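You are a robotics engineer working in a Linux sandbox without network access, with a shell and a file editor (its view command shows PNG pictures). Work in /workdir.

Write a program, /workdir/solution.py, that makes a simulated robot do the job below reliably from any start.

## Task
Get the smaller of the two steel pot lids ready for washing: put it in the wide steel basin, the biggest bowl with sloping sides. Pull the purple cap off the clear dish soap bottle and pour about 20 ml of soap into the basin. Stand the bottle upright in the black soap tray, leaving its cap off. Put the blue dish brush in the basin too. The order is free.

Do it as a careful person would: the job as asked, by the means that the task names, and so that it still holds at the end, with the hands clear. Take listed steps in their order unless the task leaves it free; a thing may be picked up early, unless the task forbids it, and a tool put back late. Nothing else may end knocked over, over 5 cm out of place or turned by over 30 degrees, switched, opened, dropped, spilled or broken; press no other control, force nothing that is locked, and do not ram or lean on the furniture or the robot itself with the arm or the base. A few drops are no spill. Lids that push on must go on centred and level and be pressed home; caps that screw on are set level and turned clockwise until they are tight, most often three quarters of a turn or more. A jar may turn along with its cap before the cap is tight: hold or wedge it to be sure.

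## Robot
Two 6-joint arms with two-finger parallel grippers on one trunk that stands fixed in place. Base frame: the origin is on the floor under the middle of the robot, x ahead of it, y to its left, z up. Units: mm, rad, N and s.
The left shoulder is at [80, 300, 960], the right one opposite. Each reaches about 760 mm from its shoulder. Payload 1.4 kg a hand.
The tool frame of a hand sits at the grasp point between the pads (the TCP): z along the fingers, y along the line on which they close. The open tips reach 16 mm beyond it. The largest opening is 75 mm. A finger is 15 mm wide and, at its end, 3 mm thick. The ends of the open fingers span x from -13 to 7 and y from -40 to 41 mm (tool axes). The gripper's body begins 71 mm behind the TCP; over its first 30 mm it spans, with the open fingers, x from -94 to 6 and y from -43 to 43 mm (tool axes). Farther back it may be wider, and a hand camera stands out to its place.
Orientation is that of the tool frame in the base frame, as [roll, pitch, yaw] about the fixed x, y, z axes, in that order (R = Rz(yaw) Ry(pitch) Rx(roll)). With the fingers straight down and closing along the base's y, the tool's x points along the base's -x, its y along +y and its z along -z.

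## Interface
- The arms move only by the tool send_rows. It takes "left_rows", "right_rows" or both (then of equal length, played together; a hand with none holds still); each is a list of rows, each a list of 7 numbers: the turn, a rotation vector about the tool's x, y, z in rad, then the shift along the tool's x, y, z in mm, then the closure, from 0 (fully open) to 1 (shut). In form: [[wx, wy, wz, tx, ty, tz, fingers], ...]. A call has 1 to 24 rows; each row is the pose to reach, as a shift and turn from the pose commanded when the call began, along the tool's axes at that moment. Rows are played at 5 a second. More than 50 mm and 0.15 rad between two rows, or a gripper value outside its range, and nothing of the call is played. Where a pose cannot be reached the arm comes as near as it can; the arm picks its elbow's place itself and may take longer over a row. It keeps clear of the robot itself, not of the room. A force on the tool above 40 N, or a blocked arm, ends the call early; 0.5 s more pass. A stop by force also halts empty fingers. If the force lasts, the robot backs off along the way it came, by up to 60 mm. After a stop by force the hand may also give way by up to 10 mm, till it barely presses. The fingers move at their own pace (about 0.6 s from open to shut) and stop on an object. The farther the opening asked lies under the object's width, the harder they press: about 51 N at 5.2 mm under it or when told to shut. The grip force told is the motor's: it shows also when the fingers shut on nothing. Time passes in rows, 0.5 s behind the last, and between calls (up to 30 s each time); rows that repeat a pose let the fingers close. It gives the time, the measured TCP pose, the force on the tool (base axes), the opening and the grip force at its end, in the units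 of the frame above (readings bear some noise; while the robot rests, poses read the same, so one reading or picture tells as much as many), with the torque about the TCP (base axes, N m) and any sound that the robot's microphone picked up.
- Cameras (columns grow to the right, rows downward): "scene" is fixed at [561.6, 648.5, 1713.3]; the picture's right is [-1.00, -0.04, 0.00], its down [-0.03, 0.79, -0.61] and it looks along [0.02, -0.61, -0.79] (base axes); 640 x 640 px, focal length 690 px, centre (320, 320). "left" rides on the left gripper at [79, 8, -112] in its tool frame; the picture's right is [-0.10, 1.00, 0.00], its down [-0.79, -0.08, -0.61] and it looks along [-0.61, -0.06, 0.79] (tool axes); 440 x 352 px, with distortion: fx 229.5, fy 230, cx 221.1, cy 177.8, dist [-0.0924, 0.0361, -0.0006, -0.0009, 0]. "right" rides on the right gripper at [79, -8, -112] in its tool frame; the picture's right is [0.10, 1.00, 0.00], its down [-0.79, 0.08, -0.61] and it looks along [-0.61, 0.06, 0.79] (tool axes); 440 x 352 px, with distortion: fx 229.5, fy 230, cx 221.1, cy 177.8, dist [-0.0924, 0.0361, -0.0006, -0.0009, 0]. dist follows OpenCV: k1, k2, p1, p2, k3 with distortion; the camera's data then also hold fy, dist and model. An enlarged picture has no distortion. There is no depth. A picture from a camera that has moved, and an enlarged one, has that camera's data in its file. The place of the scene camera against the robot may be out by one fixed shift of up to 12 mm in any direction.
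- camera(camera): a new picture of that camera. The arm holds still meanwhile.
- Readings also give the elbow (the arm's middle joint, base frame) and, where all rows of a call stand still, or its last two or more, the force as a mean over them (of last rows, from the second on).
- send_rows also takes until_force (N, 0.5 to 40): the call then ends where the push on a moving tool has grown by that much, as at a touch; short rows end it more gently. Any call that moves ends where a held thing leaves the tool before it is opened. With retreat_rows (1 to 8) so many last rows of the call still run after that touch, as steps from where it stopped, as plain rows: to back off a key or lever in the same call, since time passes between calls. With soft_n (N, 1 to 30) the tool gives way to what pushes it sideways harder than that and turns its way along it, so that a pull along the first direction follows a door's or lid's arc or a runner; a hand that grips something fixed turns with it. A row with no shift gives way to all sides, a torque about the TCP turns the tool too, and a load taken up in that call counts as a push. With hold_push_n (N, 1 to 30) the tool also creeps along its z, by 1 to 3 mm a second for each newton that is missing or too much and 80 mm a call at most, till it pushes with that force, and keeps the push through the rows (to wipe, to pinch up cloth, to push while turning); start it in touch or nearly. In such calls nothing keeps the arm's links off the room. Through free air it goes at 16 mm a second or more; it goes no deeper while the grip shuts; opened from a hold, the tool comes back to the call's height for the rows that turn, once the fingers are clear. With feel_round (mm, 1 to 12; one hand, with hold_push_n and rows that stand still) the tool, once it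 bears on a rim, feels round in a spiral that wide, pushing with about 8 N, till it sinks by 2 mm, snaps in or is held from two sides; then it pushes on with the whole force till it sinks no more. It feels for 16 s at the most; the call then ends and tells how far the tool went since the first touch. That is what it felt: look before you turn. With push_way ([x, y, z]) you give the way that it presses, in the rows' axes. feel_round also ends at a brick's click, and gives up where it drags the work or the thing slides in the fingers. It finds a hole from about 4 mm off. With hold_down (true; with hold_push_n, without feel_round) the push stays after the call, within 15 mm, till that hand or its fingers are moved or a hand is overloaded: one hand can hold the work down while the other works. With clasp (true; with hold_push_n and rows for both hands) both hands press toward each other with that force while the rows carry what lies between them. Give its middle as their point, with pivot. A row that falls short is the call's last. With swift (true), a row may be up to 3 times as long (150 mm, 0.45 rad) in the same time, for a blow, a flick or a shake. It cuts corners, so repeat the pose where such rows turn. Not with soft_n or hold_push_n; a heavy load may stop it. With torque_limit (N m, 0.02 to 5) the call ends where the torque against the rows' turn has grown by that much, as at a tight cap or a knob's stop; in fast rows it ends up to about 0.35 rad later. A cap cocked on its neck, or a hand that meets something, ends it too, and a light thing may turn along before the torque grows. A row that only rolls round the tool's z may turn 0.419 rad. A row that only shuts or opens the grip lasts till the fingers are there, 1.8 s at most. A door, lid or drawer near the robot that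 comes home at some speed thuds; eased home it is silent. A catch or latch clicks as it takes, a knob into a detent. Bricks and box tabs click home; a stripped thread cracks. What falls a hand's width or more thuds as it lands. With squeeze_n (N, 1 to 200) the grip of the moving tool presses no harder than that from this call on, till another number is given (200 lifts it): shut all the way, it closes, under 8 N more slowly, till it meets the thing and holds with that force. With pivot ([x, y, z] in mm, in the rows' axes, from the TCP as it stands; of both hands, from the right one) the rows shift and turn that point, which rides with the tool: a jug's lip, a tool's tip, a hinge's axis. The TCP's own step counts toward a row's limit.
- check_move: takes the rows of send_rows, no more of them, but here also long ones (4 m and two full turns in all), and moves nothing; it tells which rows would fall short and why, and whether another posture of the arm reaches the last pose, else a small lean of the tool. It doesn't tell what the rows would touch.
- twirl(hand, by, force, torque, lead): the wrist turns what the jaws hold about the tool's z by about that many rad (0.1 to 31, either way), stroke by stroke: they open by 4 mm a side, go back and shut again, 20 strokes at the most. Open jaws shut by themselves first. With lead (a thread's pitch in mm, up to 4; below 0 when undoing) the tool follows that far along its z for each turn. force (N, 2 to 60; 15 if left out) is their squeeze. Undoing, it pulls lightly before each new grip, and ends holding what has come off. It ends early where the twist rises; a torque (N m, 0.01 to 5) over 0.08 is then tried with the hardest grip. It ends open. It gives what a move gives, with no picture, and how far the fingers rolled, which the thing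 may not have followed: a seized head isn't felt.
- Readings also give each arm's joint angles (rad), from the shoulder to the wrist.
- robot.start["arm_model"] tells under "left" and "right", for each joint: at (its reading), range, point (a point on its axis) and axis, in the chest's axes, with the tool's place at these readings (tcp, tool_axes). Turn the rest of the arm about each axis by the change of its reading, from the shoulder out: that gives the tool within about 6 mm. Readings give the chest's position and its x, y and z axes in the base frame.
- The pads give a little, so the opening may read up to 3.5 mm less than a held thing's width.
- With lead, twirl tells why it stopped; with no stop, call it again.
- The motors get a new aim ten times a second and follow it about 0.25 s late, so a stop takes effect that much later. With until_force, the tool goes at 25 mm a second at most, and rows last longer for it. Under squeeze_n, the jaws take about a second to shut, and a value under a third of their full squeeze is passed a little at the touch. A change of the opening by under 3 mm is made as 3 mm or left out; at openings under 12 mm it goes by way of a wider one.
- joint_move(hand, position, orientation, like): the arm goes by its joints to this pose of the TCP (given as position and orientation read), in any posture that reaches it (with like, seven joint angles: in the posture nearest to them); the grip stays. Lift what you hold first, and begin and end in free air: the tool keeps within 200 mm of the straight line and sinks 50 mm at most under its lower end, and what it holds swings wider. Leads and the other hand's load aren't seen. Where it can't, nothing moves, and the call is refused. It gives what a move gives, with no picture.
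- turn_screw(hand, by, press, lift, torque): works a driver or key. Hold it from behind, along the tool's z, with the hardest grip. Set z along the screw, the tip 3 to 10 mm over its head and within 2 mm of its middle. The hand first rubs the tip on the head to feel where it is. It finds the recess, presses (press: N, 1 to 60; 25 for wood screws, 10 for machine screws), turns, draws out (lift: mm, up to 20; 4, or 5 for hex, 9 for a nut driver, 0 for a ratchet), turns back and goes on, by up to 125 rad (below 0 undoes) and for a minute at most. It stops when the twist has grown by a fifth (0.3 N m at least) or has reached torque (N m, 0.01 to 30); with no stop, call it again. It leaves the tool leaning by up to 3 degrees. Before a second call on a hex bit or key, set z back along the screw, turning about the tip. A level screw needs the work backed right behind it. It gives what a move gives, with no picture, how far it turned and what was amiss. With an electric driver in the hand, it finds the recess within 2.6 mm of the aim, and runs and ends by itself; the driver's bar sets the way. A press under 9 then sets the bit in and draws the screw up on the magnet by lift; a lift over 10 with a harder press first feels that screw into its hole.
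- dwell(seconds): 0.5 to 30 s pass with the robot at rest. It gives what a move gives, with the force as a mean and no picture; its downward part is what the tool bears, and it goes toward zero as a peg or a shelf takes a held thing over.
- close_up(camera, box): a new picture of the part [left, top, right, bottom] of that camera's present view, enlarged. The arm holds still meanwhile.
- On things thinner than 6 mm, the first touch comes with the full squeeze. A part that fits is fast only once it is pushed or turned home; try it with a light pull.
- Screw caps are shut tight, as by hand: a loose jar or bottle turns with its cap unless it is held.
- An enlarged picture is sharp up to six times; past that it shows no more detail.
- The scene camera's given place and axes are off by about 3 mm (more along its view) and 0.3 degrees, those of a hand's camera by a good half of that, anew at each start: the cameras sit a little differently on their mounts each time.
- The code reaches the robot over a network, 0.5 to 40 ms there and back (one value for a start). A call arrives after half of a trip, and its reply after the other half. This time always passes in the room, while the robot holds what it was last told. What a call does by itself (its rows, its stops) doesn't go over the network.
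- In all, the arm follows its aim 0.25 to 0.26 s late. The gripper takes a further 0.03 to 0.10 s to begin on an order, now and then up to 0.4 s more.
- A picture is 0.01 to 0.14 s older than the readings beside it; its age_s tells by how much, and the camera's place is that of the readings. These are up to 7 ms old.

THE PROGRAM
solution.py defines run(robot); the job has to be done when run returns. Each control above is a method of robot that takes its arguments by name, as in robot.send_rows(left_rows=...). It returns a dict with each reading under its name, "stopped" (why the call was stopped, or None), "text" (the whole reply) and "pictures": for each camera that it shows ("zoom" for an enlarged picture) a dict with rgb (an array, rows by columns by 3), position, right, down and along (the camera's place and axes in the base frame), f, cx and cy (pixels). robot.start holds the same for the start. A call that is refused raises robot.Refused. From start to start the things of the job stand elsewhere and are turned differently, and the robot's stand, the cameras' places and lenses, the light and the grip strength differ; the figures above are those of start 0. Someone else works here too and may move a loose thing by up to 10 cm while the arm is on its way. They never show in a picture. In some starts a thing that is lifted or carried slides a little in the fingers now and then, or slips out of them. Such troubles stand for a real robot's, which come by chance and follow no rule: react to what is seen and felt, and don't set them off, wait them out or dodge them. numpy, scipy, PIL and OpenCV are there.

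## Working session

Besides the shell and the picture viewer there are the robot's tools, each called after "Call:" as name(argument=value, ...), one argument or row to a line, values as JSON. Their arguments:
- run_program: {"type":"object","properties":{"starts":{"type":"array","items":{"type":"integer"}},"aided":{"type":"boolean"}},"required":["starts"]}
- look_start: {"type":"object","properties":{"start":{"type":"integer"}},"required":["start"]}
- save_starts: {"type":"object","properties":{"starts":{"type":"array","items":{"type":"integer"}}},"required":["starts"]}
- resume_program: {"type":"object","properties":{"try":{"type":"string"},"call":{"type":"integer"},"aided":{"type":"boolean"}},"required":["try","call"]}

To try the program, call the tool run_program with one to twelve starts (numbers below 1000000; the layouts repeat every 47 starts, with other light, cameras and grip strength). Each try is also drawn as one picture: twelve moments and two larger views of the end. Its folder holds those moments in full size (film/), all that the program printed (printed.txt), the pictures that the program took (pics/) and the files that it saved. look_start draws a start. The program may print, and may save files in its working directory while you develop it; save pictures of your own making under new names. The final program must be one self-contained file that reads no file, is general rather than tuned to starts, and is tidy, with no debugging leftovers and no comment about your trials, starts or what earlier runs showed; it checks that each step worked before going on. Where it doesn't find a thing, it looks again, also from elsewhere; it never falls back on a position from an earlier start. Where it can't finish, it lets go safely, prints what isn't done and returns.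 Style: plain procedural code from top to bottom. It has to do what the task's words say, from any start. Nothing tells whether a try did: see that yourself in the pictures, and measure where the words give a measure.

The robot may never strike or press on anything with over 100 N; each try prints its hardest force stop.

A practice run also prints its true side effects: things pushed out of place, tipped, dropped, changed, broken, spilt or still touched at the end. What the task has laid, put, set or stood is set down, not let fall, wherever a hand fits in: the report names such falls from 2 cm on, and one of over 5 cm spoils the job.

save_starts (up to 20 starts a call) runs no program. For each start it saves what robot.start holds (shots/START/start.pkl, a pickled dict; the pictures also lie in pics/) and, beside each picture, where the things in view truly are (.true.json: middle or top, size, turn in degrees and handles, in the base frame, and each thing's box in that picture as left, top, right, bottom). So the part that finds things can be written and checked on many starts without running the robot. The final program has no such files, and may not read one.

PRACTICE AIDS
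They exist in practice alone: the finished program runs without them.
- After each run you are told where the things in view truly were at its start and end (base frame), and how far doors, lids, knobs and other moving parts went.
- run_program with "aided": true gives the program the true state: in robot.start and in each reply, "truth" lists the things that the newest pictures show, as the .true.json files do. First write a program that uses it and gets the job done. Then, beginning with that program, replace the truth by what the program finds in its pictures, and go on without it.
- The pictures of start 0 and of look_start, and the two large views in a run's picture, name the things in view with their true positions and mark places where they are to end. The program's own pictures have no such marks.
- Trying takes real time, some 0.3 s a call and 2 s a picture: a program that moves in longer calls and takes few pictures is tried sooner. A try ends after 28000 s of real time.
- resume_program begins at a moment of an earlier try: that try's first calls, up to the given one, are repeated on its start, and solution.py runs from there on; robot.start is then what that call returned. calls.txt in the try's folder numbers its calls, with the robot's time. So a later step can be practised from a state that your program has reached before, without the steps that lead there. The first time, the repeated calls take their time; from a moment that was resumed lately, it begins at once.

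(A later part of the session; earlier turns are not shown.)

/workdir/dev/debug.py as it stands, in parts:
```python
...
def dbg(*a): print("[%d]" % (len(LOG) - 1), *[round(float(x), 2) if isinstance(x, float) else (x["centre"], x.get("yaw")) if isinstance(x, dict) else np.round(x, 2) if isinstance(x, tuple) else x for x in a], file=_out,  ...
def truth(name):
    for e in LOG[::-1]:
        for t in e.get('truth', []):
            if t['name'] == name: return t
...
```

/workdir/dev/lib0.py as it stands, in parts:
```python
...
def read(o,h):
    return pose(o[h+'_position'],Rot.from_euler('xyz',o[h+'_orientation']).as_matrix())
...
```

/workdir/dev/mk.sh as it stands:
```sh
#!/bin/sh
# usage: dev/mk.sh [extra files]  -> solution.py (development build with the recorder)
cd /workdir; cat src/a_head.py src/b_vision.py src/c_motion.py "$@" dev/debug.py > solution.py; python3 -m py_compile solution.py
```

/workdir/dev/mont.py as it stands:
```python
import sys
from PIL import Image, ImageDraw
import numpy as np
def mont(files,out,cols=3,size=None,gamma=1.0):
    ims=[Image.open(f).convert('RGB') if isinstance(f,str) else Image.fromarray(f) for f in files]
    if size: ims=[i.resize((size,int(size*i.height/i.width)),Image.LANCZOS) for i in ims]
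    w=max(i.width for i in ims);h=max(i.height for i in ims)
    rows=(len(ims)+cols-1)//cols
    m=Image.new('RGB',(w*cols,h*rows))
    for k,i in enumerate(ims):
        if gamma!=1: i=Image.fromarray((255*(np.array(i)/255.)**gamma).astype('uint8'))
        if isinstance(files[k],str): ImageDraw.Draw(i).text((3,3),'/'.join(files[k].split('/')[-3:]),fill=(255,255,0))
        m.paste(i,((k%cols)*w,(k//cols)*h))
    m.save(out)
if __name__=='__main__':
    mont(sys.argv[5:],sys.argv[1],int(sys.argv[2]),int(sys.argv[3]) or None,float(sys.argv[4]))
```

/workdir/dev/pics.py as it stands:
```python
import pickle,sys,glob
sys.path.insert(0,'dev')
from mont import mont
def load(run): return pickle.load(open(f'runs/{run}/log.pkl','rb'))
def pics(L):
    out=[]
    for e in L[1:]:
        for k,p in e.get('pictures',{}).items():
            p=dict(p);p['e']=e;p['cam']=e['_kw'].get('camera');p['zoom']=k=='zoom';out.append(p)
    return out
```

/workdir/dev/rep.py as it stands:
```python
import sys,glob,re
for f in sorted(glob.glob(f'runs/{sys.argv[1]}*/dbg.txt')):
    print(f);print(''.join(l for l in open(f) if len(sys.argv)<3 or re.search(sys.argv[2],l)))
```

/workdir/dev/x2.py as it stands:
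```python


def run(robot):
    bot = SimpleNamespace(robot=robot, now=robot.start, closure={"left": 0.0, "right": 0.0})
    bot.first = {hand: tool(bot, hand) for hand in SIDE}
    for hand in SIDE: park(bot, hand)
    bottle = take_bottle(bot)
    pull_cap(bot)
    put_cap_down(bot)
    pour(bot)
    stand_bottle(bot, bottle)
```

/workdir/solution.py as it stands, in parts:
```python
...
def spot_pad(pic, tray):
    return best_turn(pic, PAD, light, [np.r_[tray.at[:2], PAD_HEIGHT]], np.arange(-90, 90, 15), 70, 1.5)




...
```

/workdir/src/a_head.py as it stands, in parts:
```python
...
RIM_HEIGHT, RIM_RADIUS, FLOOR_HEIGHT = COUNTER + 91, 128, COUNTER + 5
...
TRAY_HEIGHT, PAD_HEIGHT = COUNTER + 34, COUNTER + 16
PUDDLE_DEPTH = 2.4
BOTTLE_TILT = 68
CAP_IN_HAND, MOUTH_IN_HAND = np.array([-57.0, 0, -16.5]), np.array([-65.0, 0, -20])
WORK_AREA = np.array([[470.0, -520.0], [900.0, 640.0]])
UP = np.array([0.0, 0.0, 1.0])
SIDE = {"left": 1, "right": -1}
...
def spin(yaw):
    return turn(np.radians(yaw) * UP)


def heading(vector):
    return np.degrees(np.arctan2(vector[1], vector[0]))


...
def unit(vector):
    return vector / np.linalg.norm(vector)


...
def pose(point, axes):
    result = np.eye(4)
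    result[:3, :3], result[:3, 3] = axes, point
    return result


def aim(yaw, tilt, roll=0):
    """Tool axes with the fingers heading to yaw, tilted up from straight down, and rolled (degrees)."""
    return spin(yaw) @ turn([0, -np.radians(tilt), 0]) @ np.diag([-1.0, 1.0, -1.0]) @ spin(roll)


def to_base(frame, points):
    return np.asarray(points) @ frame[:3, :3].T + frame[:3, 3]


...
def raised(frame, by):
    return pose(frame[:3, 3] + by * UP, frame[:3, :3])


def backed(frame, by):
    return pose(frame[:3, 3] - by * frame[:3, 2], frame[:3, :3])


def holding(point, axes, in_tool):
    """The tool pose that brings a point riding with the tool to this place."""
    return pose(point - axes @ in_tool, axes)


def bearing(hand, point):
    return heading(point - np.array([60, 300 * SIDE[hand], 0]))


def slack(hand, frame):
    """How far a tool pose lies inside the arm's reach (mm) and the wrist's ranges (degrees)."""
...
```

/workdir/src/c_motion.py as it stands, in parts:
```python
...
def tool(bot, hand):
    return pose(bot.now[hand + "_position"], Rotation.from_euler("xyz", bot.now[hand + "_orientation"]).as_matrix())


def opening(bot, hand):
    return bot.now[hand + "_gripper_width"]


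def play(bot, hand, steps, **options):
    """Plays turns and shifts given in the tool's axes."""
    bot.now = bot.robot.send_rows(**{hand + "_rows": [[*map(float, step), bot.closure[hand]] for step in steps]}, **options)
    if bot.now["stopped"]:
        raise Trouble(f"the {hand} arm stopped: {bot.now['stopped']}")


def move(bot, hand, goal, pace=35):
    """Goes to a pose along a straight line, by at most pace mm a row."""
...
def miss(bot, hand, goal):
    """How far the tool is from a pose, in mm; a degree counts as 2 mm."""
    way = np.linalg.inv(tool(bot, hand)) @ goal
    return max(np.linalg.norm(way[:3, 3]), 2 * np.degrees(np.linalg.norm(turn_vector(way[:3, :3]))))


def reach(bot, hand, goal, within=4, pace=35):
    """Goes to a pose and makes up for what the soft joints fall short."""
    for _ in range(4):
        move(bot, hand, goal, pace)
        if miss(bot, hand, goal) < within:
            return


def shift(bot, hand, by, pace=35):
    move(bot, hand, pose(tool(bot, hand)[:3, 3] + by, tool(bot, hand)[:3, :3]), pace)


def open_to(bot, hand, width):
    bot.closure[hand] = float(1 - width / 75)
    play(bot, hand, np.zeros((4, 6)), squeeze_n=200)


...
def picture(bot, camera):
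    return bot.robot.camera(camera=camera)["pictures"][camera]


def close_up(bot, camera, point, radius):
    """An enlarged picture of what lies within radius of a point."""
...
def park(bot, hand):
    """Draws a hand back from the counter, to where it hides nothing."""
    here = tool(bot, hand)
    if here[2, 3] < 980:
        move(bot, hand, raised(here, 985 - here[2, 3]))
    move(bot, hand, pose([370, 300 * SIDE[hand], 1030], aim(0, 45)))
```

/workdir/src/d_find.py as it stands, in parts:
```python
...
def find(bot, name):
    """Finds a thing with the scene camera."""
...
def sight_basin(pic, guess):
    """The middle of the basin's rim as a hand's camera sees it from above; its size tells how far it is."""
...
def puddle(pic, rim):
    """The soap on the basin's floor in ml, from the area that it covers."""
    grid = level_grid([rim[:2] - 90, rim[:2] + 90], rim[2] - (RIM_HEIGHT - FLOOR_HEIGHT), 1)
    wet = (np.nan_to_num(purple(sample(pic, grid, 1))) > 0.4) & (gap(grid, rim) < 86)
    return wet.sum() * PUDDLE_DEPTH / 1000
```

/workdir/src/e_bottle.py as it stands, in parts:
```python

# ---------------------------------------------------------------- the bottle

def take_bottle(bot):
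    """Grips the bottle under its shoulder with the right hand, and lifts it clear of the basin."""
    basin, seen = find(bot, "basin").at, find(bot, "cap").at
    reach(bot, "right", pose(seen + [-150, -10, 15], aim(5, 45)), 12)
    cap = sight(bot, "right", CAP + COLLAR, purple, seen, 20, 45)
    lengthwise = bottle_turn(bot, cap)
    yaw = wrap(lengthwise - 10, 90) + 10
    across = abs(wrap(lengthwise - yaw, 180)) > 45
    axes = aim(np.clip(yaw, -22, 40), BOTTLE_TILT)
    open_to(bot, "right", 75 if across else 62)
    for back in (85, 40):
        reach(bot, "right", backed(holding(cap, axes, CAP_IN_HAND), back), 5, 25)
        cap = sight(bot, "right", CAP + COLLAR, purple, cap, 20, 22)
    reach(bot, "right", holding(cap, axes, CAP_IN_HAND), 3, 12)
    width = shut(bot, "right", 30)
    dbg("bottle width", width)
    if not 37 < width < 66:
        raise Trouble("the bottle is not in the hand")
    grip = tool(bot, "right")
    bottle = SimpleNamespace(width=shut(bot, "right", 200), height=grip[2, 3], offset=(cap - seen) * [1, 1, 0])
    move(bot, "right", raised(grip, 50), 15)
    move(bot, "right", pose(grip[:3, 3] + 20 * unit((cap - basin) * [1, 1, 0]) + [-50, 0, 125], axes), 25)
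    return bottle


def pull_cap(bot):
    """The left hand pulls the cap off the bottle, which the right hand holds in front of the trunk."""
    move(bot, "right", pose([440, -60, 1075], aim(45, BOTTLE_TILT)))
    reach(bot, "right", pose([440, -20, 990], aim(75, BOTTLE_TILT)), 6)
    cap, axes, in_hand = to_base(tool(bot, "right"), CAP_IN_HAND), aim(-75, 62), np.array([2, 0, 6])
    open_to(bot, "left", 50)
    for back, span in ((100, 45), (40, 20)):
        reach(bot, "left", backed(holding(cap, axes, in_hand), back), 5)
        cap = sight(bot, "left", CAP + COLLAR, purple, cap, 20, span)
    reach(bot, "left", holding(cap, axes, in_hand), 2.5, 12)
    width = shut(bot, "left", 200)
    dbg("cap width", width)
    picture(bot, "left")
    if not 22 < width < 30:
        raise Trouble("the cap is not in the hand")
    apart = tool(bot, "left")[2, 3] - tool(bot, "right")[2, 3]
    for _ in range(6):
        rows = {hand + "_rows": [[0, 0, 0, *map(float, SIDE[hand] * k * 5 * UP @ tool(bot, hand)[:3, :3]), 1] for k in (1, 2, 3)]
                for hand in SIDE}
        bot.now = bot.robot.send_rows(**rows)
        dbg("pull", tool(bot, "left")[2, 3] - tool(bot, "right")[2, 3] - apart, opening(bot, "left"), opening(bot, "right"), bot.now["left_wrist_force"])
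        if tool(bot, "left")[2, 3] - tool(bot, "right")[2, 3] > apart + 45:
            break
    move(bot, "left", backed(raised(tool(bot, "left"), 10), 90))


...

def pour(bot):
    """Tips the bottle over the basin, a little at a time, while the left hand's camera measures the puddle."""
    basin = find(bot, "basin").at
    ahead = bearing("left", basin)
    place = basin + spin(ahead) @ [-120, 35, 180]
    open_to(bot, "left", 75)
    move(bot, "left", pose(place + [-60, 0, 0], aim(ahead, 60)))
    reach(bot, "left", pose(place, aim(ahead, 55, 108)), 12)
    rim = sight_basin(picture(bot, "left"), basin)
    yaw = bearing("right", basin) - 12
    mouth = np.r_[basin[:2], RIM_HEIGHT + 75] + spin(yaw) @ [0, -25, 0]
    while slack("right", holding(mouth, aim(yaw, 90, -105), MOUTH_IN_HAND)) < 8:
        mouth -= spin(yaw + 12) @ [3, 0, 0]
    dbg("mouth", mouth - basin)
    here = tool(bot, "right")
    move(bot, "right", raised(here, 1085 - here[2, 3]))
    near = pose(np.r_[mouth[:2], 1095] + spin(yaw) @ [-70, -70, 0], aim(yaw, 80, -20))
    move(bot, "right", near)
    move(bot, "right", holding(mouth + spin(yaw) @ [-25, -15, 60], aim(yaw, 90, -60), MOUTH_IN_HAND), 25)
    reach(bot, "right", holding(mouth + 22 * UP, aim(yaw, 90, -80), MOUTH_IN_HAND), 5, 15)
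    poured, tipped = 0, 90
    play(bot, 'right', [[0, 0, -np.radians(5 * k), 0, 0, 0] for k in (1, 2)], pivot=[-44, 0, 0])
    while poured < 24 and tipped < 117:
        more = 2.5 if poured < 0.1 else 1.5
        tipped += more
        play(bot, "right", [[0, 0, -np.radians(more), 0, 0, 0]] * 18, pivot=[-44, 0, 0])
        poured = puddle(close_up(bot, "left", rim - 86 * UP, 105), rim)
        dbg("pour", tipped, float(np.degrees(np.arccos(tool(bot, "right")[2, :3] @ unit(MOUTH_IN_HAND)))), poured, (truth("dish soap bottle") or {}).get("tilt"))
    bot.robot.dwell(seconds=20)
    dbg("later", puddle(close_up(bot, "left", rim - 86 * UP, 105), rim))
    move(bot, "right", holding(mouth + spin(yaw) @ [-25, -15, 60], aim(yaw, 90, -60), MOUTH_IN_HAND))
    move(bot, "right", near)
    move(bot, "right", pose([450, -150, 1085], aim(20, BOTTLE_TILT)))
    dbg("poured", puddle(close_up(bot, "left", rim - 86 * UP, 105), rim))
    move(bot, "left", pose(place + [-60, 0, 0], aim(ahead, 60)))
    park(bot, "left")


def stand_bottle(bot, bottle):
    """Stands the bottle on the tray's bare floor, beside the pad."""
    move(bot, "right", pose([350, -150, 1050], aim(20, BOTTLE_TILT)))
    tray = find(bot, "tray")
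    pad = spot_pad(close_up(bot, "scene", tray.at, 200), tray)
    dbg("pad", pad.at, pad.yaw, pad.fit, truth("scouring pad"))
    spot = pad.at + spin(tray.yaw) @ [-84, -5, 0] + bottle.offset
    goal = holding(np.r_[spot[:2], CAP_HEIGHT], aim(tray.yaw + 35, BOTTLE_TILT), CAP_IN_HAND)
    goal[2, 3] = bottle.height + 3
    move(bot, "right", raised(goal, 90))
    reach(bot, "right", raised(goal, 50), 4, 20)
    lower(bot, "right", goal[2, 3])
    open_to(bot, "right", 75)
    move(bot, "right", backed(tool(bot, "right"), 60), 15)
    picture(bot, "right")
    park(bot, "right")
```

```bash
cd /workdir; python3 - <<'E'
s=open('src/a_head.py').read()
a=s.index('PUDDLE_DEPTH');b=s.index('WORK_AREA =')
s=s[:a]+s[b:]
open('src/a_head.py','w').write(s)
s=open('src/d_find.py').read().replace("PUDDLE_DEPTH","2.4")
open('src/d_find.py','w').write(s)
s=open('src/e_bottle.py').read()
s=s.replace("# ---------------------------------------------------------------- the bottle\n","""# ---------------------------------------------------------------- the bottle

BOTTLE_TILT = 72
CAP_OVER_HAND, MOUTH_OVER_HAND = np.array([[7, 0, 58], [7, 0, 67]]) @ aim(0, BOTTLE_TILT)
CAP_IN_HAND = np.array([2, 0, 4])

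""")
s=s.replace("holding(cap, axes, CAP_IN_HAND)","holding(cap, axes, CAP_OVER_HAND)").replace("MOUTH_IN_HAND","MOUTH_OVER_HAND")
s=s.replace('cap, axes, in_hand = to_base(tool(bot, "right"), CAP_IN_HAND), aim(-75, 62), np.array([2, 0, 6])','cap, axes = to_base(tool(bot, "right"), CAP_OVER_HAND), aim(-80, 62)')
s=s.replace("axes, in_hand)","axes, CAP_IN_HAND)").replace("aim(75, BOTTLE_TILT)","aim(80, BOTTLE_TILT)").replace('    open_to(bot, "left", 50)\n    for back','    open_to(bot, "left", 41)\n    for back')
s=s.replace("np.array([2, 0, 6])","CAP_IN_HAND")
s=s.replace('''    reach(bot, "left", holding(cap, axes, CAP_IN_HAND), 2.5, 12)
''','''    steady = tool(bot, "right")
    reach(bot, "left", holding(cap, axes, CAP_IN_HAND), 2.5, 12)
    dbg("pushed", miss(bot, "right", steady))
''')
a=s.index("    pad = spot_pad(");b=s.index("    goal[2, 3] = bottle.height")
s=s[:a]+'''    spot = tray.at + bottle.offset
    goal = holding(spot, aim(tray.yaw + 35, BOTTLE_TILT), CAP_OVER_HAND)
'''+s[b:]
a=s.index("def pour(bot)");b=s.index("def stand_bottle")
s=s[:a]+'''def pour(bot):
    """Tips the bottle over the basin, a little at a time, while the left hand's camera measures the puddle."""
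    basin = find(bot, "basin").at
    ahead = bearing("left", basin)
    place = basin + spin(ahead) @ [-130, 10, 185]
    open_to(bot, "left", 0)
    move(bot, "left", pose(place + [-60, 40, 0], aim(ahead, 60)))
    reach(bot, "left", pose(place, aim(ahead, 55, 108)), 12)
    rim = sight_basin(picture(bot, "left"), basin)
    yaw = bearing("right", basin) - 12
    mouth = np.r_[basin[:2], RIM_HEIGHT + 75] + spin(yaw) @ [0, -25, 0]
    while slack("right", holding(mouth, aim(yaw, 90, -105), MOUTH_OVER_HAND)) < 8:
        mouth -= spin(yaw + 12) @ [3, 0, 0]
    dbg("mouth", mouth - basin)
    here = tool(bot, "right")
    move(bot, "right", raised(here, 1085 - here[2, 3]))
    upright = pose(np.r_[mouth[:2], 1090] + spin(yaw) @ [-110, -70, 0], aim(yaw, BOTTLE_TILT))
    half = holding(mouth + spin(yaw) @ [-25, -15, 60], aim(yaw, 90, -60), MOUTH_OVER_HAND)
    move(bot, "right", backed(upright, -25))
    reach(bot, "right", upright)
    bot.robot.dwell(seconds=10)
    bot.robot.close_up(camera="right", box=[140, 0, 300, 128])
    for tipped in (99, 102, 105, 108):
        move(bot, "right", half, 25)
        reach(bot, "right", holding(mouth + 22 * UP, aim(yaw, 90, -80), MOUTH_OVER_HAND), 5, 15)
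        play(bot, "right", [[0, 0, -np.radians(tipped - 80) * min(k / 4, 1), 0, 0, 0] for k in range(1, 9)], pivot=[-44, 0, 0])
        v = []
        for wait in (1, 2, 4, 0):
            v.append(puddle(close_up(bot, "left", rim - 86 * UP, 115), rim))
            if wait: bot.robot.dwell(seconds=wait)
        picture(bot, "right")
        dbg("pour", tipped, float(np.degrees(np.arccos(tool(bot, "right")[2, :3] @ unit(MOUTH_OVER_HAND)))), np.array(v), (truth("dish soap bottle") or {}).get("tilt"))
        move(bot, "right", half)
        reach(bot, "right", upright)
        bot.robot.close_up(camera="right", box=[140, 0, 300, 128])
        bot.robot.dwell(seconds=15)
        bot.robot.close_up(camera="right", box=[140, 0, 300, 128])
        dbg("poured", puddle(close_up(bot, "left", rim - 86 * UP, 115), rim))
    move(bot, "left", pose(place + [-60, 40, 0], aim(ahead, 60)))
    park(bot, "left")


'''+s[b:]
open('src/e_bottle.py','w').write(s)
E
dev/mk.sh src/d_find.py src/e_bottle.py dev/x2.py
```

```text
(no output)
```

Call:
run_program(
  starts=[0,24,22,35,11,33],
  aided=true,
)

```text
start 0: the program ran to its end; ended at 269 s after 162 calls; force stops 0; side effects: none; picture: runs/016_start0/film.png
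truly, at the start (base frame, mm): small steel lid middle [653.0, 311.0, 887.0], turned -163.0 degrees; steel basin middle [690.0, 60.0, 905.0], turned -180.0 degrees; dish soap bottle middle [650.0, -120.0, 942.0], turned 180.0 degrees; black soap tray top [670.0, -320.0, 863.0], turned 180.0 degrees; dish brush middle [670.0, -180.0, 880.0], turned -180.0 degrees; soap tray middle [675.0, -319.0, 877.0], turned 180.0 degrees; scouring pad middle [696.0, -329.0, 870.0]; bottle cap middle [650.0, -120.0, 1015.0], turned 180.0 degrees
truly, at the end (base frame, mm): small steel lid middle [653.0, 311.0, 887.0], turned -163.0 degrees; steel basin middle [690.0, 60.0, 905.0], turned -180.0 degrees; dish soap bottle middle [620.0, -326.0, 945.0], turned -149.0 degrees; black soap tray top [670.0, -320.0, 863.0], turned -180.0 degrees; dish brush middle [670.0, -180.0, 880.0], turned -180.0 degrees; bottle cap middle [605.0, 194.0, 872.0], turned -27.0 degrees; soap tray middle [675.0, -319.0, 877.0], turned -180.0 degrees; scouring pad middle [696.0, -329.0, 870.0]
truly, parts that move: top drawer slides from 0 (shut) to 515 (open) mm: -0 at the start, -0 to -0 on the way, -0 at the end; second drawer slides from 0 (shut) to 515 (open) mm: 0 at the start, 0 to 0 on the way, 0 at the end; right low cupboard door turns from 0 (shut) to 108 (open) degrees: 0 at the start, 0 to 0 on the way, 0 at the end

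start 24: the program ran to its end; ended at 28 s after 19 calls; force stops 0; side effects: dish soap tipped; dish soap was dropped, not set down; picture: runs/016_start24/film.png
truly, at the start (base frame, mm): small steel lid middle [628.0, 422.0, 887.0], turned 0.0 degrees; steel basin middle [720.0, 179.0, 905.0], turned -88.0 degrees; dish soap bottle middle [639.0, -59.0, 942.0], turned -19.0 degrees; black soap tray top [670.0, -270.0, 863.0], turned 180.0 degrees; dish brush middle [670.0, -130.0, 880.0], turned -180.0 degrees; soap tray middle [675.0, -269.0, 877.0], turned 180.0 degrees; scouring pad middle [696.0, -279.0, 870.0]; kitchen scale tare button middle [614.0, 675.0, 879.0], slid to -0.0 (shut 0.0, open 2.0); bottle cap middle [639.0, -59.0, 1015.0], turned -19.0 degrees; kitchen scale middle [700.0, 730.0, 869.0], turned -90.0 degrees
truly, at the end (base frame, mm): small steel lid middle [628.0, 422.0, 887.0], turned 0.0 degrees; steel basin middle [720.0, 179.0, 905.0], turned -88.0 degrees; dish soap bottle middle [611.0, -102.0, 910.0], turned 5.0 degrees; black soap tray top [670.0, -270.0, 863.0], turned 180.0 degrees; dish brush middle [670.0, -133.0, 880.0], turned -179.0 degrees; bottle cap middle [615.0, -169.0, 939.0], turned 5.0 degrees; soap tray middle [675.0, -269.0, 877.0], turned 180.0 degrees; scouring pad middle [696.0, -279.0, 870.0]; teaspoon middle [900.0, -70.0, 867.0], turned -170.0 degrees; teaspoon middle [895.0, -25.0, 867.0], turned 174.0 degrees; small steel bowl middle [890.0, -175.0, 880.0], turned -180.0 degrees; top drawer middle [829.0, -145.0, 724.0], slid to -0.0 (shut 0.0, open 515.0)
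truly, parts that move: kitchen scale tare button slides from 0 (shut) to 2 (open) mm: -0 at the start, -0 to -0 on the way, -0 at the end; top drawer slides from 0 (shut) to 515 (open) mm: -0 at the start, -0 to -0 on the way, -0 at the end; second drawer slides from 0 (shut) to 515 (open) mm: 0 at the start, 0 to 0 on the way, 0 at the end
  [19] STOP stopped in row 5 (right hand): the held thing left the tool; the commanded pose is now the measured one
k (most recent call last):
  File "solution.py", line 671, in run
    try: _run(Spy(robot))
         ~~~~^^^^^^^^^^^^
  File "solution.py", line 634, in run
    bottle = take_bottle(bot)
  File "solution.py", line 514, in take_bottle
    move(bot, "right", pose(grip[:3, 3] + 20 * unit((cap - basin) * [1, 1, 0]) + [-50, 0, 125], axes), 25)
    ~~~~^^^^^^^^^^^^^^^^^^^^^^^^^^^^^^^^^^^^^^^^^^^^^^^^^^^^^^^^^^^^^^^^^^^^^^^^^^^^^^^^^^^^^^^^^^^^^^^^^^
  File "solution.py", line 365, in move
    play(bot, hand, [whole * k / count for k in range(1, min(count, 24) + 1)])
    ~~~~^^^^^^^^^^^^^^^^^^^^^^^^^^^^^^^^^^^^^^^^^^^^^^^^^^^^^^^^^^^^^^^^^^^^^^
  File "solution.py", line 356, in play
    raise Trouble(f"the {hand} arm stopped: {bot.now['stopped']}")
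<run_path>.Trouble: the right arm stopped: stopped in row 5 (right hand): the held thing left the tool; the commanded pose is now the measured one

start 22: the program ran to its end; ended at 257 s after 149 calls; force stops 0; side effects: none; picture: runs/016_start22/film.png
truly, at the start (base frame, mm): small steel lid middle [618.0, 408.0, 887.0], turned 14.0 degrees; steel basin middle [640.0, 110.0, 905.0], turned -180.0 degrees; dish soap bottle middle [657.0, -55.0, 942.0], turned -9.0 degrees; black soap tray top [620.0, -270.0, 863.0], turned 180.0 degrees; dish brush middle [620.0, -130.0, 880.0], turned -180.0 degrees; soap tray middle [625.0, -269.0, 877.0], turned 180.0 degrees; scouring pad middle [646.0, -279.0, 870.0]; kitchen scale middle [650.0, 730.0, 869.0], turned -90.0 degrees; bottle cap middle [657.0, -55.0, 1015.0], turned -9.0 degrees; steel tumbler middle [810.0, -400.0, 911.0], turned 180.0 degrees; top drawer middle [779.0, -145.0, 724.0], slid to -0.0 (shut 0.0, open 515.0)
truly, at the end (base frame, mm): small steel lid middle [618.0, 408.0, 887.0], turned 14.0 degrees; steel basin middle [642.0, 108.0, 905.0], turned -180.0 degrees; dish soap bottle middle [567.0, -281.0, 945.0], turned 32.0 degrees; black soap tray top [620.0, -270.0, 863.0], turned -180.0 degrees; dish brush middle [620.0, -130.0, 880.0], turned -180.0 degrees; bottle cap middle [556.0, 242.0, 872.0], turned 155.0 degrees; soap tray middle [625.0, -269.0, 877.0], turned -180.0 degrees; scouring pad middle [646.0, -279.0, 870.0]
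truly, parts that move: top drawer slides from 0 (shut) to 515 (open) mm: -0 at the start, -0 to -0 on the way, -0 at the end; second drawer slides from 0 (shut) to 515 (open) mm: 0 at the start, 0 to 0 on the way, 0 at the end; right low cupboard door turns from 0 (shut) to 108 (open) degrees: 0 at the start, 0 to 0 on the way, 0 at the end

start 35: the program ran to its end; ended at 264 s after 156 calls; force stops 0; side effects: none; picture: runs/016_start35/film.png
truly, at the start (base frame, mm): small steel lid middle [680.0, 432.0, 887.0], turned 114.0 degrees; steel basin middle [755.0, 154.0, 905.0], turned 83.0 degrees; dish soap bottle middle [655.0, -43.0, 942.0], turned 10.0 degrees; black soap tray top [720.0, -270.0, 863.0], turned 180.0 degrees; dish brush middle [720.0, -130.0, 880.0], turned -180.0 degrees; soap tray middle [725.0, -269.0, 877.0], turned 180.0 degrees; scouring pad middle [746.0, -279.0, 870.0]; kitchen scale tare button middle [664.0, 675.0, 879.0], slid to -0.0 (shut 0.0, open 2.0); bottle cap middle [655.0, -43.0, 1015.0], turned 10.0 degrees
truly, at the end (base frame, mm): small steel lid middle [680.0, 432.0, 887.0], turned 114.0 degrees; steel basin middle [755.0, 154.0, 905.0], turned 83.0 degrees; dish soap bottle middle [669.0, -278.0, 945.0], turned 38.0 degrees; black soap tray top [720.0, -270.0, 863.0], turned -180.0 degrees; dish brush middle [720.0, -130.0, 880.0], turned -180.0 degrees; bottle cap middle [629.0, 307.0, 872.0], turned 166.0 degrees; soap tray middle [725.0, -269.0, 877.0], turned -180.0 degrees; scouring pad middle [746.0, -279.0, 870.0]
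truly, parts that move: kitchen scale tare button slides from 0 (shut) to 2 (open) mm: -0 at the start, -0 to -0 on the way, -0 at the end; top drawer slides from 0 (shut) to 515 (open) mm: -0 at the start, -0 to -0 on the way, -0 at the end; right low cupboard door turns from 0 (shut) to 108 (open) degrees: 0 at the start, 0 to 0 on the way, 0 at the end

start 11: the program ran to its end; ended at 263 s after 152 calls; force stops 0; side effects: none; picture: runs/016_start11/film.png
truly, at the start (base frame, mm): small steel lid middle [682.0, 379.0, 887.0], turned -32.0 degrees; steel basin middle [673.0, 83.0, 905.0], turned 86.0 degrees; dish soap bottle middle [705.0, -111.0, 942.0], turned 89.0 degrees; black soap tray top [670.0, -320.0, 863.0], turned 180.0 degrees; dish brush middle [670.0, -180.0, 880.0], turned -180.0 degrees; soap tray middle [675.0, -319.0, 877.0], turned 180.0 degrees; scouring pad middle [696.0, -329.0, 870.0]; bottle cap middle [705.0, -111.0, 1015.0], turned 89.0 degrees; kitchen scale middle [700.0, 680.0, 869.0], turned -90.0 degrees
truly, at the end (base frame, mm): small steel lid middle [682.0, 379.0, 887.0], turned -32.0 degrees; steel basin middle [673.0, 83.0, 905.0], turned 86.0 degrees; dish soap bottle middle [618.0, -345.0, 945.0], turned 126.0 degrees; black soap tray top [670.0, -320.0, 863.0], turned -180.0 degrees; dish brush middle [670.0, -180.0, 880.0], turned -180.0 degrees; bottle cap middle [594.0, 216.0, 872.0], turned -108.0 degrees; soap tray middle [675.0, -319.0, 877.0], turned -180.0 degrees; scouring pad middle [696.0, -329.0, 870.0]
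truly, parts that move: top drawer slides from 0 (shut) to 515 (open) mm: -0 at the start, -0 to -0 on the way, -0 at the end; second drawer slides from 0 (shut) to 515 (open) mm: 0 at the start, 0 to 0 on the way, 0 at the end; right low cupboard door turns from 0 (shut) to 108 (open) degrees: 0 at the start, 0 to 0 on the way, 0 at the end

start 33: the program ran to its end; ended at 49 s after 41 calls; force stops 0; side effects: dish soap is still touched; dish soap/cap is still touched; picture: runs/016_start33/film.png
truly, at the start (base frame, mm): small steel lid middle [657.0, 422.0, 887.0], turned -110.0 degrees; steel basin middle [690.0, 60.0, 905.0], turned -180.0 degrees; dish soap bottle middle [708.0, -114.0, 942.0], turned -167.0 degrees; black soap tray top [670.0, -320.0, 863.0], turned 180.0 degrees; dish brush middle [670.0, -180.0, 880.0], turned -180.0 degrees; soap tray middle [675.0, -319.0, 877.0], turned 180.0 degrees; kitchen scale tare button middle [614.0, 625.0, 879.0], slid to -0.0 (shut 0.0, open 2.0); scouring pad middle [696.0, -329.0, 870.0]; bottle cap middle [708.0, -114.0, 1015.0], turned -167.0 degrees; kitchen scale middle [700.0, 680.0, 869.0], turned -90.0 degrees
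truly, at the end (base frame, mm): small steel lid middle [657.0, 422.0, 887.0], turned -110.0 degrees; steel basin middle [690.0, 60.0, 905.0], turned -180.0 degrees; dish soap bottle middle [447.0, -23.0, 924.0], turned -95.0 degrees; black soap tray top [670.0, -320.0, 863.0], turned 180.0 degrees; dish brush middle [670.0, -180.0, 880.0], turned -180.0 degrees; bottle cap middle [433.0, 30.0, 1124.0], turned -101.0 degrees; soap tray middle [675.0, -319.0, 877.0], turned 180.0 degrees; scouring pad middle [696.0, -329.0, 870.0]; teaspoon middle [895.0, -75.0, 867.0], turned 174.0 degrees; teaspoon middle [900.0, -120.0, 867.0], turned -170.0 degrees
truly, parts that move: kitchen scale tare button slides from 0 (shut) to 2 (open) mm: -0 at the start, -0 to -0 on the way, -0 at the end; top drawer slides from 0 (shut) to 515 (open) mm: -0 at the start, -0 to -0 on the way, -0 at the end; second drawer slides from 0 (shut) to 515 (open) mm: 0 at the start, 0 to 0 on the way, 0 at the end
Traceback (most recent call last):
  File "solution.py", line 671, in run
    try: _run(Spy(robot))
         ~~~~^^^^^^^^^^^^
  File "solution.py", line 636, in run
    put_cap_down(bot)
    ~~~~~~~~~~~~^^^^^
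  File "solution.py", line 562, in put_cap_down
    basin, brush = find(bot, "basin").at, find(bot, "brush").at
                                          ~~~~^^^^^^^^^^^^^^
  File "solution.py", line 435, in find
    raise Trouble(f"the {name} is not to be seen")
<run_path>.Trouble: the brush is not to be seen
```

```bash
cd /workdir; cat > dev/calls.py <<'E'
import sys;sys.path.insert(0,'dev')
from pics import *
import numpy as np
exec(open('src/a_head.py').read())
np.set_printoptions(precision=0,suppress=True,linewidth=200)
L=load(sys.argv[1]);h=sys.argv[4]
for e in L[int(sys.argv[2]):int(sys.argv[3])]:
    R=Rotation.from_euler('xyz',e[h+'_orientation']).as_matrix();z=R[:,2]
    kw=e.get('_kw',{})
    print(e['_n'],'%.1f'%e['time_s'],e['_call'][:6],'/'.join(e.get('_from',[])[-4:-1]),[k[0]+str(len(v)) for k,v in kw.items() if k.endswith('_rows')],np.array(e[h+'_position']),'yaw %.0f tilt %.0f'%(heading(z),np.degrees(np.arccos(-z[2]))),'w',e[h+'_gripper_width'],'g',e[h+'_gripper_force'],'F',np.array(e[h+'_wrist_force']),(e.get('stopped') or '')[:60])
E
python3 dev/calls.py 016_start24 13 20 right; python3 -c "
import sys;sys.path.insert(0,'dev')
from pics import *
import pickle
print(open('runs/016_start24/calls.txt').read()[-100:])"; ls runs/016_start24/film; python3 dev/rep.py 016 'pour|pushed|width|lower|pull|mouth' | grep -v '^$'
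```

```text
13 17.9 send_r take_bottle/reach/move ['r2'] [598. -40. 982.] yaw -19 tilt 72 w 61.9 g 0.0 F [-6. -5. -0.] 
14 17.9 close_ run/take_bottle/sight [] [598. -40. 982.] yaw -19 tilt 72 w 61.9 g 0.0 F [-6. -5. -0.] 
15 19.4 send_r take_bottle/reach/move ['r4'] [636. -57. 969.] yaw -19 tilt 72 w 61.9 g 0.0 F [-7. -4.  0.] 
16 22.3 send_r run/take_bottle/shut ['r7'] [638. -56. 970.] yaw -19 tilt 72 w 41.6 g 26.3 F [-1.  1.  2.] 
17 24.2 send_r run/take_bottle/shut ['r7'] [638. -56. 970.] yaw -19 tilt 72 w 41.3 g 52.9 F [-1.  0.  0.] 
18 25.6 send_r run/take_bottle/move ['r4'] [ 638.  -56. 1008.] yaw -19 tilt 72 w 41.3 g 52.8 F [-4. -4. -4.] 
19 27.6 send_r run/take_bottle/move ['r5'] [ 593.  -75. 1089.] yaw -19 tilt 72 w 0.0 g 41.7 F [-1. -1. -0.] stopped in row 5 (right hand): the held thing left the tool;
15 19.4 s send_rows
16 22.3 s send_rows
17 24.2 s send_rows
18 25.6 s send_rows
19 27.6 s send_rows

00_0s.png
01_6s.png
02_6s.png
03_6s.png
04_8s.png
05_8s.png
06_15s.png
07_15s.png
08_22s.png
09_28s.png
10_28s.png
11_28s.png
runs/016_start0/dbg.txt
[17] bottle width 41.7
[34] pushed 8.64
[35] cap width 25.5
[37] pull 0.8 25.5 41.4 [-5.2, 5.6, -6.0]
[38] pull 3.0 25.5 41.2 [-7.9, 6.5, -10.4]
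[39] pull 73.0 25.5 41.2 [-0.1, 1.2, -2.3]
[53] lower -13.94 [5.3 7.8 7.  6.4 0.4 0.3]
[60] mouth [  7.5 -23.9  75. ]
[78] pour 99 98.96 [0.  1.6 3.7 3.8] 97
[85] poured 2.8
[96] pour 102 102.12 [ 2.9  7.9 12.4 12.4] 100
[105] poured 11.13
[116] pour 105 104.95 [11.1 14.6 18.5 18.5] 103
[123] poured 19.42
[137] pour 108 107.21 [18.9 19.  19.  19. ] 104
[143] poured 18.97
[157] lower -4.0 [5.2 7.5 5.4 0.1 0.1]
runs/016_start11/dbg.txt
[16] bottle width 62.2
[29] pushed 0.14
[30] cap width 25.2
[32] pull 1.3 25.2 61.8 [-6.2, 2.2, -5.4]
[33] pull 2.3 25.2 61.8 [-6.6, 1.8, -9.1]
[34] pull 74.1 25.2 61.8 [-1.6, -0.6, -1.8]
[49] lower -21.84 [6.  7.7 6.2 7.3 6.5 1.6 0.6]
[56] mouth [  8.4 -23.6  75. ]
[75] pour 99 98.54 [0.  2.5 4.8 4.8] 99
[82] poured 3.9
[93] pour 102 101.84 [ 4.2  9.  11.1 11.2] 103
[99] poured 14.53
[110] pour 105 104.81 [17.8 19.6 21.6 21.7] 106
[117] poured 20.28
[128] pour 108 107.49 [20.1 20.1 20.1 20.1] 108
[134] poured 20.21
[147] lower -3.8 [6.5 7.  7.1 1.1 0.5]
runs/016_start22/dbg.txt
[18] bottle width 41.4
[29] pushed 0.14
[30] cap width 25.9
[32] pull 0.9 25.5 41.1 [-7.0, 3.9, -6.3]
[33] pull 42.8 25.5 41.1 [0.5, -0.6, -2.4]
[34] pull 84.8 25.5 41.1 [-3.5, 1.3, -2.8]
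[44] lower 10.66 [3.3 0.2 0.6]
[51] mouth [  9.3 -23.2  75. ]
[69] pour 99 99.01 [2.6 6.9 9.1 9.4] 98
[75] poured 5.55
[87] pour 102 101.63 [ 7.1 12.  16.1 16.4] 100
[94] poured 18.34
[105] pour 105 104.62 [18.4 23.3 28.1 28.1] 103
[114] poured 21.26
[125] pour 108 107.71 [21.9 21.9 21.8 21.8] 106
[131] poured 21.24
[144] lower -7.7 [7.  7.3 7.6 1.8 0.1]
runs/016_start24/dbg.txt
[16] bottle width 41.6
runs/016_start33/dbg.txt
[16] bottle width 41.2
[33] pushed 11.7
[34] cap width 25.5
[36] pull 9.5 25.5 40.9 [-5.3, 4.8, -4.4]
[37] pull 41.8 25.5 40.9 [-5.6, 3.8, -4.4]
[38] pull 78.4 25.5 40.9 [-3.7, 1.4, -1.9]
runs/016_start35/dbg.txt
[16] bottle width 42.1
[30] pushed 0.1
[31] cap width 25.4
[33] pull 26.3 25.4 42.1 [3.6, -0.6, 0.5]
[34] pull 55.6 25.4 42.1 [-4.3, 2.6, -3.3]
[45] lower 1.36 [7.6 6.8 0.3 0.3]
[52] mouth [-50.5 -63.3  75. ]
[72] pour 99 99.27 [0. 0. 0. 0.] 96
[81] poured 0.19
[95] pour 102 101.49 [0.5 2.4 5.1 5.1] 98
[104] poured 9.13
[116] pour 105 104.68 [ 8.   9.  12.8 12.8] 102
[122] poured 13.74
[133] pour 108 107.97 [12.8 15.2 18.8 18.9] 105
[139] poured 16.99
[151] lower -2.8 [7.1 7.1 2.9 0.1]
```

View /workdir/runs/016_start24/film.png

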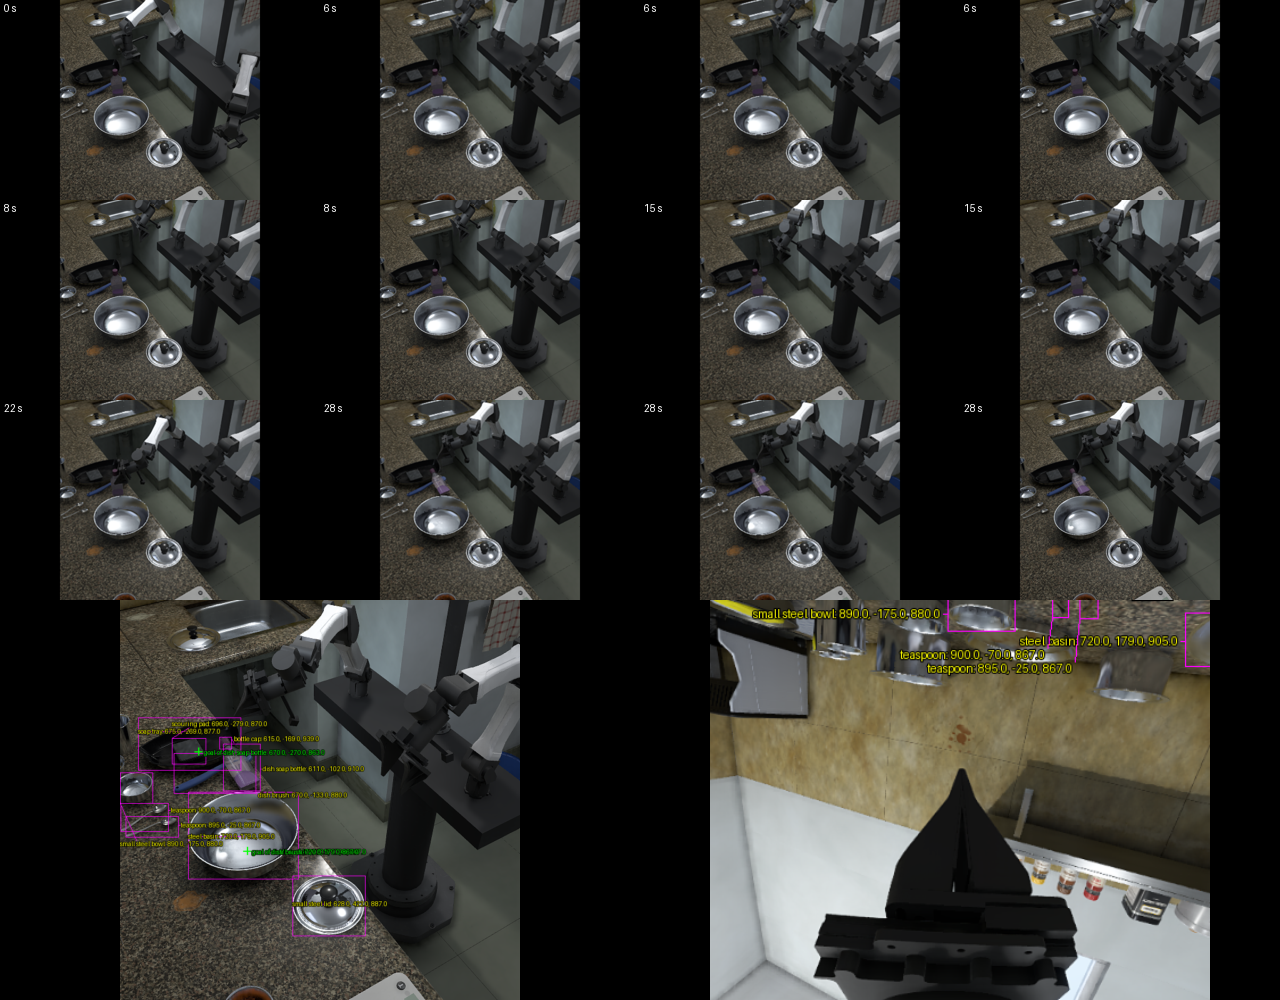

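```bash
cd /workdir; cat > dev/x3.py <<'E'


def run(robot):
    bot = SimpleNamespace(robot=robot, now=robot.start, closure={"left": 0.0, "right": 1.0})
    bot.first = {hand: tool(bot, hand) for hand in SIDE}
    for k in range(14):
        try: shift(bot, "right", [-4 * (k > 3), 0, 12], 12)
        except Trouble as e: print(e)
        picture(bot, "right"); t = truth("dish soap bottle")
        print(k, bot.now["time_s"], opening(bot, "right"), bot.now["right_gripper_force"], tool(bot, "right")[:3, 3], t["centre"], t["tilt"])
        if opening(bot, "right") < 5: break
E
dev/mk.sh src/d_find.py src/e_bottle.py dev/x3.py
```

```text
(no output)
```

Call:
resume_program(
  try="016_start24",
  call=17,
  aided=true,
)

```text
start 24: the program ran to its end; ended at 39 s after 32 calls; force stops 0; side effects: dish soap/cap is still touched; picture: runs/017_start24/film.png
truly, at the start (base frame, mm): small steel lid middle [628.0, 422.0, 887.0], turned 0.0 degrees; steel basin middle [720.0, 179.0, 905.0], turned -88.0 degrees; dish soap bottle middle [639.0, -59.0, 942.0], turned -19.0 degrees; black soap tray top [670.0, -270.0, 863.0], turned 180.0 degrees; dish brush middle [670.0, -130.0, 880.0], turned -180.0 degrees; soap tray middle [675.0, -269.0, 877.0], turned 180.0 degrees; scouring pad middle [696.0, -279.0, 870.0]; kitchen scale tare button middle [614.0, 675.0, 879.0], slid to -0.0 (shut 0.0, open 2.0); bottle cap middle [639.0, -59.0, 1015.0], turned -19.0 degrees; kitchen scale middle [700.0, 730.0, 869.0], turned -90.0 degrees
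truly, at the end (base frame, mm): small steel lid middle [628.0, 422.0, 887.0], turned 0.0 degrees; steel basin middle [720.0, 179.0, 905.0], turned -88.0 degrees; dish soap bottle middle [599.0, -71.0, 1027.0], turned -12.0 degrees; black soap tray top [670.0, -270.0, 863.0], turned 180.0 degrees; dish brush middle [670.0, -130.0, 880.0], turned -180.0 degrees; bottle cap middle [600.0, -66.0, 1101.0], turned -12.0 degrees; soap tray middle [675.0, -269.0, 877.0], turned 180.0 degrees; scouring pad middle [696.0, -279.0, 870.0]; teaspoon middle [895.0, -25.0, 867.0], turned 174.0 degrees; teaspoon middle [900.0, -70.0, 867.0], turned -170.0 degrees; small steel bowl middle [890.0, -175.0, 880.0], turned -180.0 degrees
truly, parts that move: kitchen scale tare button slides from 0 (shut) to 2 (open) mm: -0 at the start, -0 to -0 on the way, -0 at the end; top drawer slides from 0 (shut) to 515 (open) mm: -0 at the start, -0 to -0 on the way, -0 at the end; second drawer slides from 0 (shut) to 515 (open) mm: 0 at the start, 0 to 0 on the way, 0 at the end
0 26.1 41.3 52.5 [636.7 -57.1 971.8] [638.0, -59.0, 944.0] 2
1 27.1 41.3 52.4 [637.4 -56.7 983.8] [639.0, -58.0, 956.0] 2
2 27.8 41.3 52.9 [638.1 -56.6 995.1] [640.0, -58.0, 967.0] 2
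3 28.8 41.3 53.1 [ 638.   -56.5 1007. ] [640.0, -58.0, 979.0] 2
4 29.8 41.3 52.4 [ 635.2  -57.  1008.4] [637.0, -60.0, 980.0] 3
5 30.7 41.3 52.5 [ 631.7  -59.6 1018.9] [633.0, -62.0, 991.0] 3
  [13] STOP stopped in row 2 (right hand): the held thing left the tool; the commanded pose is now the measured one
the right arm stopped: stopped in row 2 (right hand): the held thing left the tool; the commanded pose is now the measured one
6 32.3 25.5 53.9 [ 629.5  -59.1 1034.1] [629.0, -67.0, 943.0] 4
7 33.3 25.5 53.8 [ 626.   -60.5 1037.2] [624.0, -70.0, 946.0] 5
8 34.2 25.5 54.1 [ 622.2  -59.8 1043. ] [620.0, -70.0, 951.0] 5
9 35.2 25.5 53.8 [ 618.5  -59.6 1053.2] [616.0, -70.0, 962.0] 5
10 36.1 25.5 54.1 [ 614.   -59.  1067.2] [612.0, -69.0, 976.0] 5
11 37.1 25.5 54.4 [ 609.8  -59.4 1079.5] [608.0, -69.0, 988.0] 5
12 38.1 25.5 54.4 [ 604.8  -59.4 1095.8] [603.0, -69.0, 1005.0] 5
13 39.0 25.5 54.1 [ 599.1  -61.6 1118. ] [599.0, -71.0, 1027.0] 4
```

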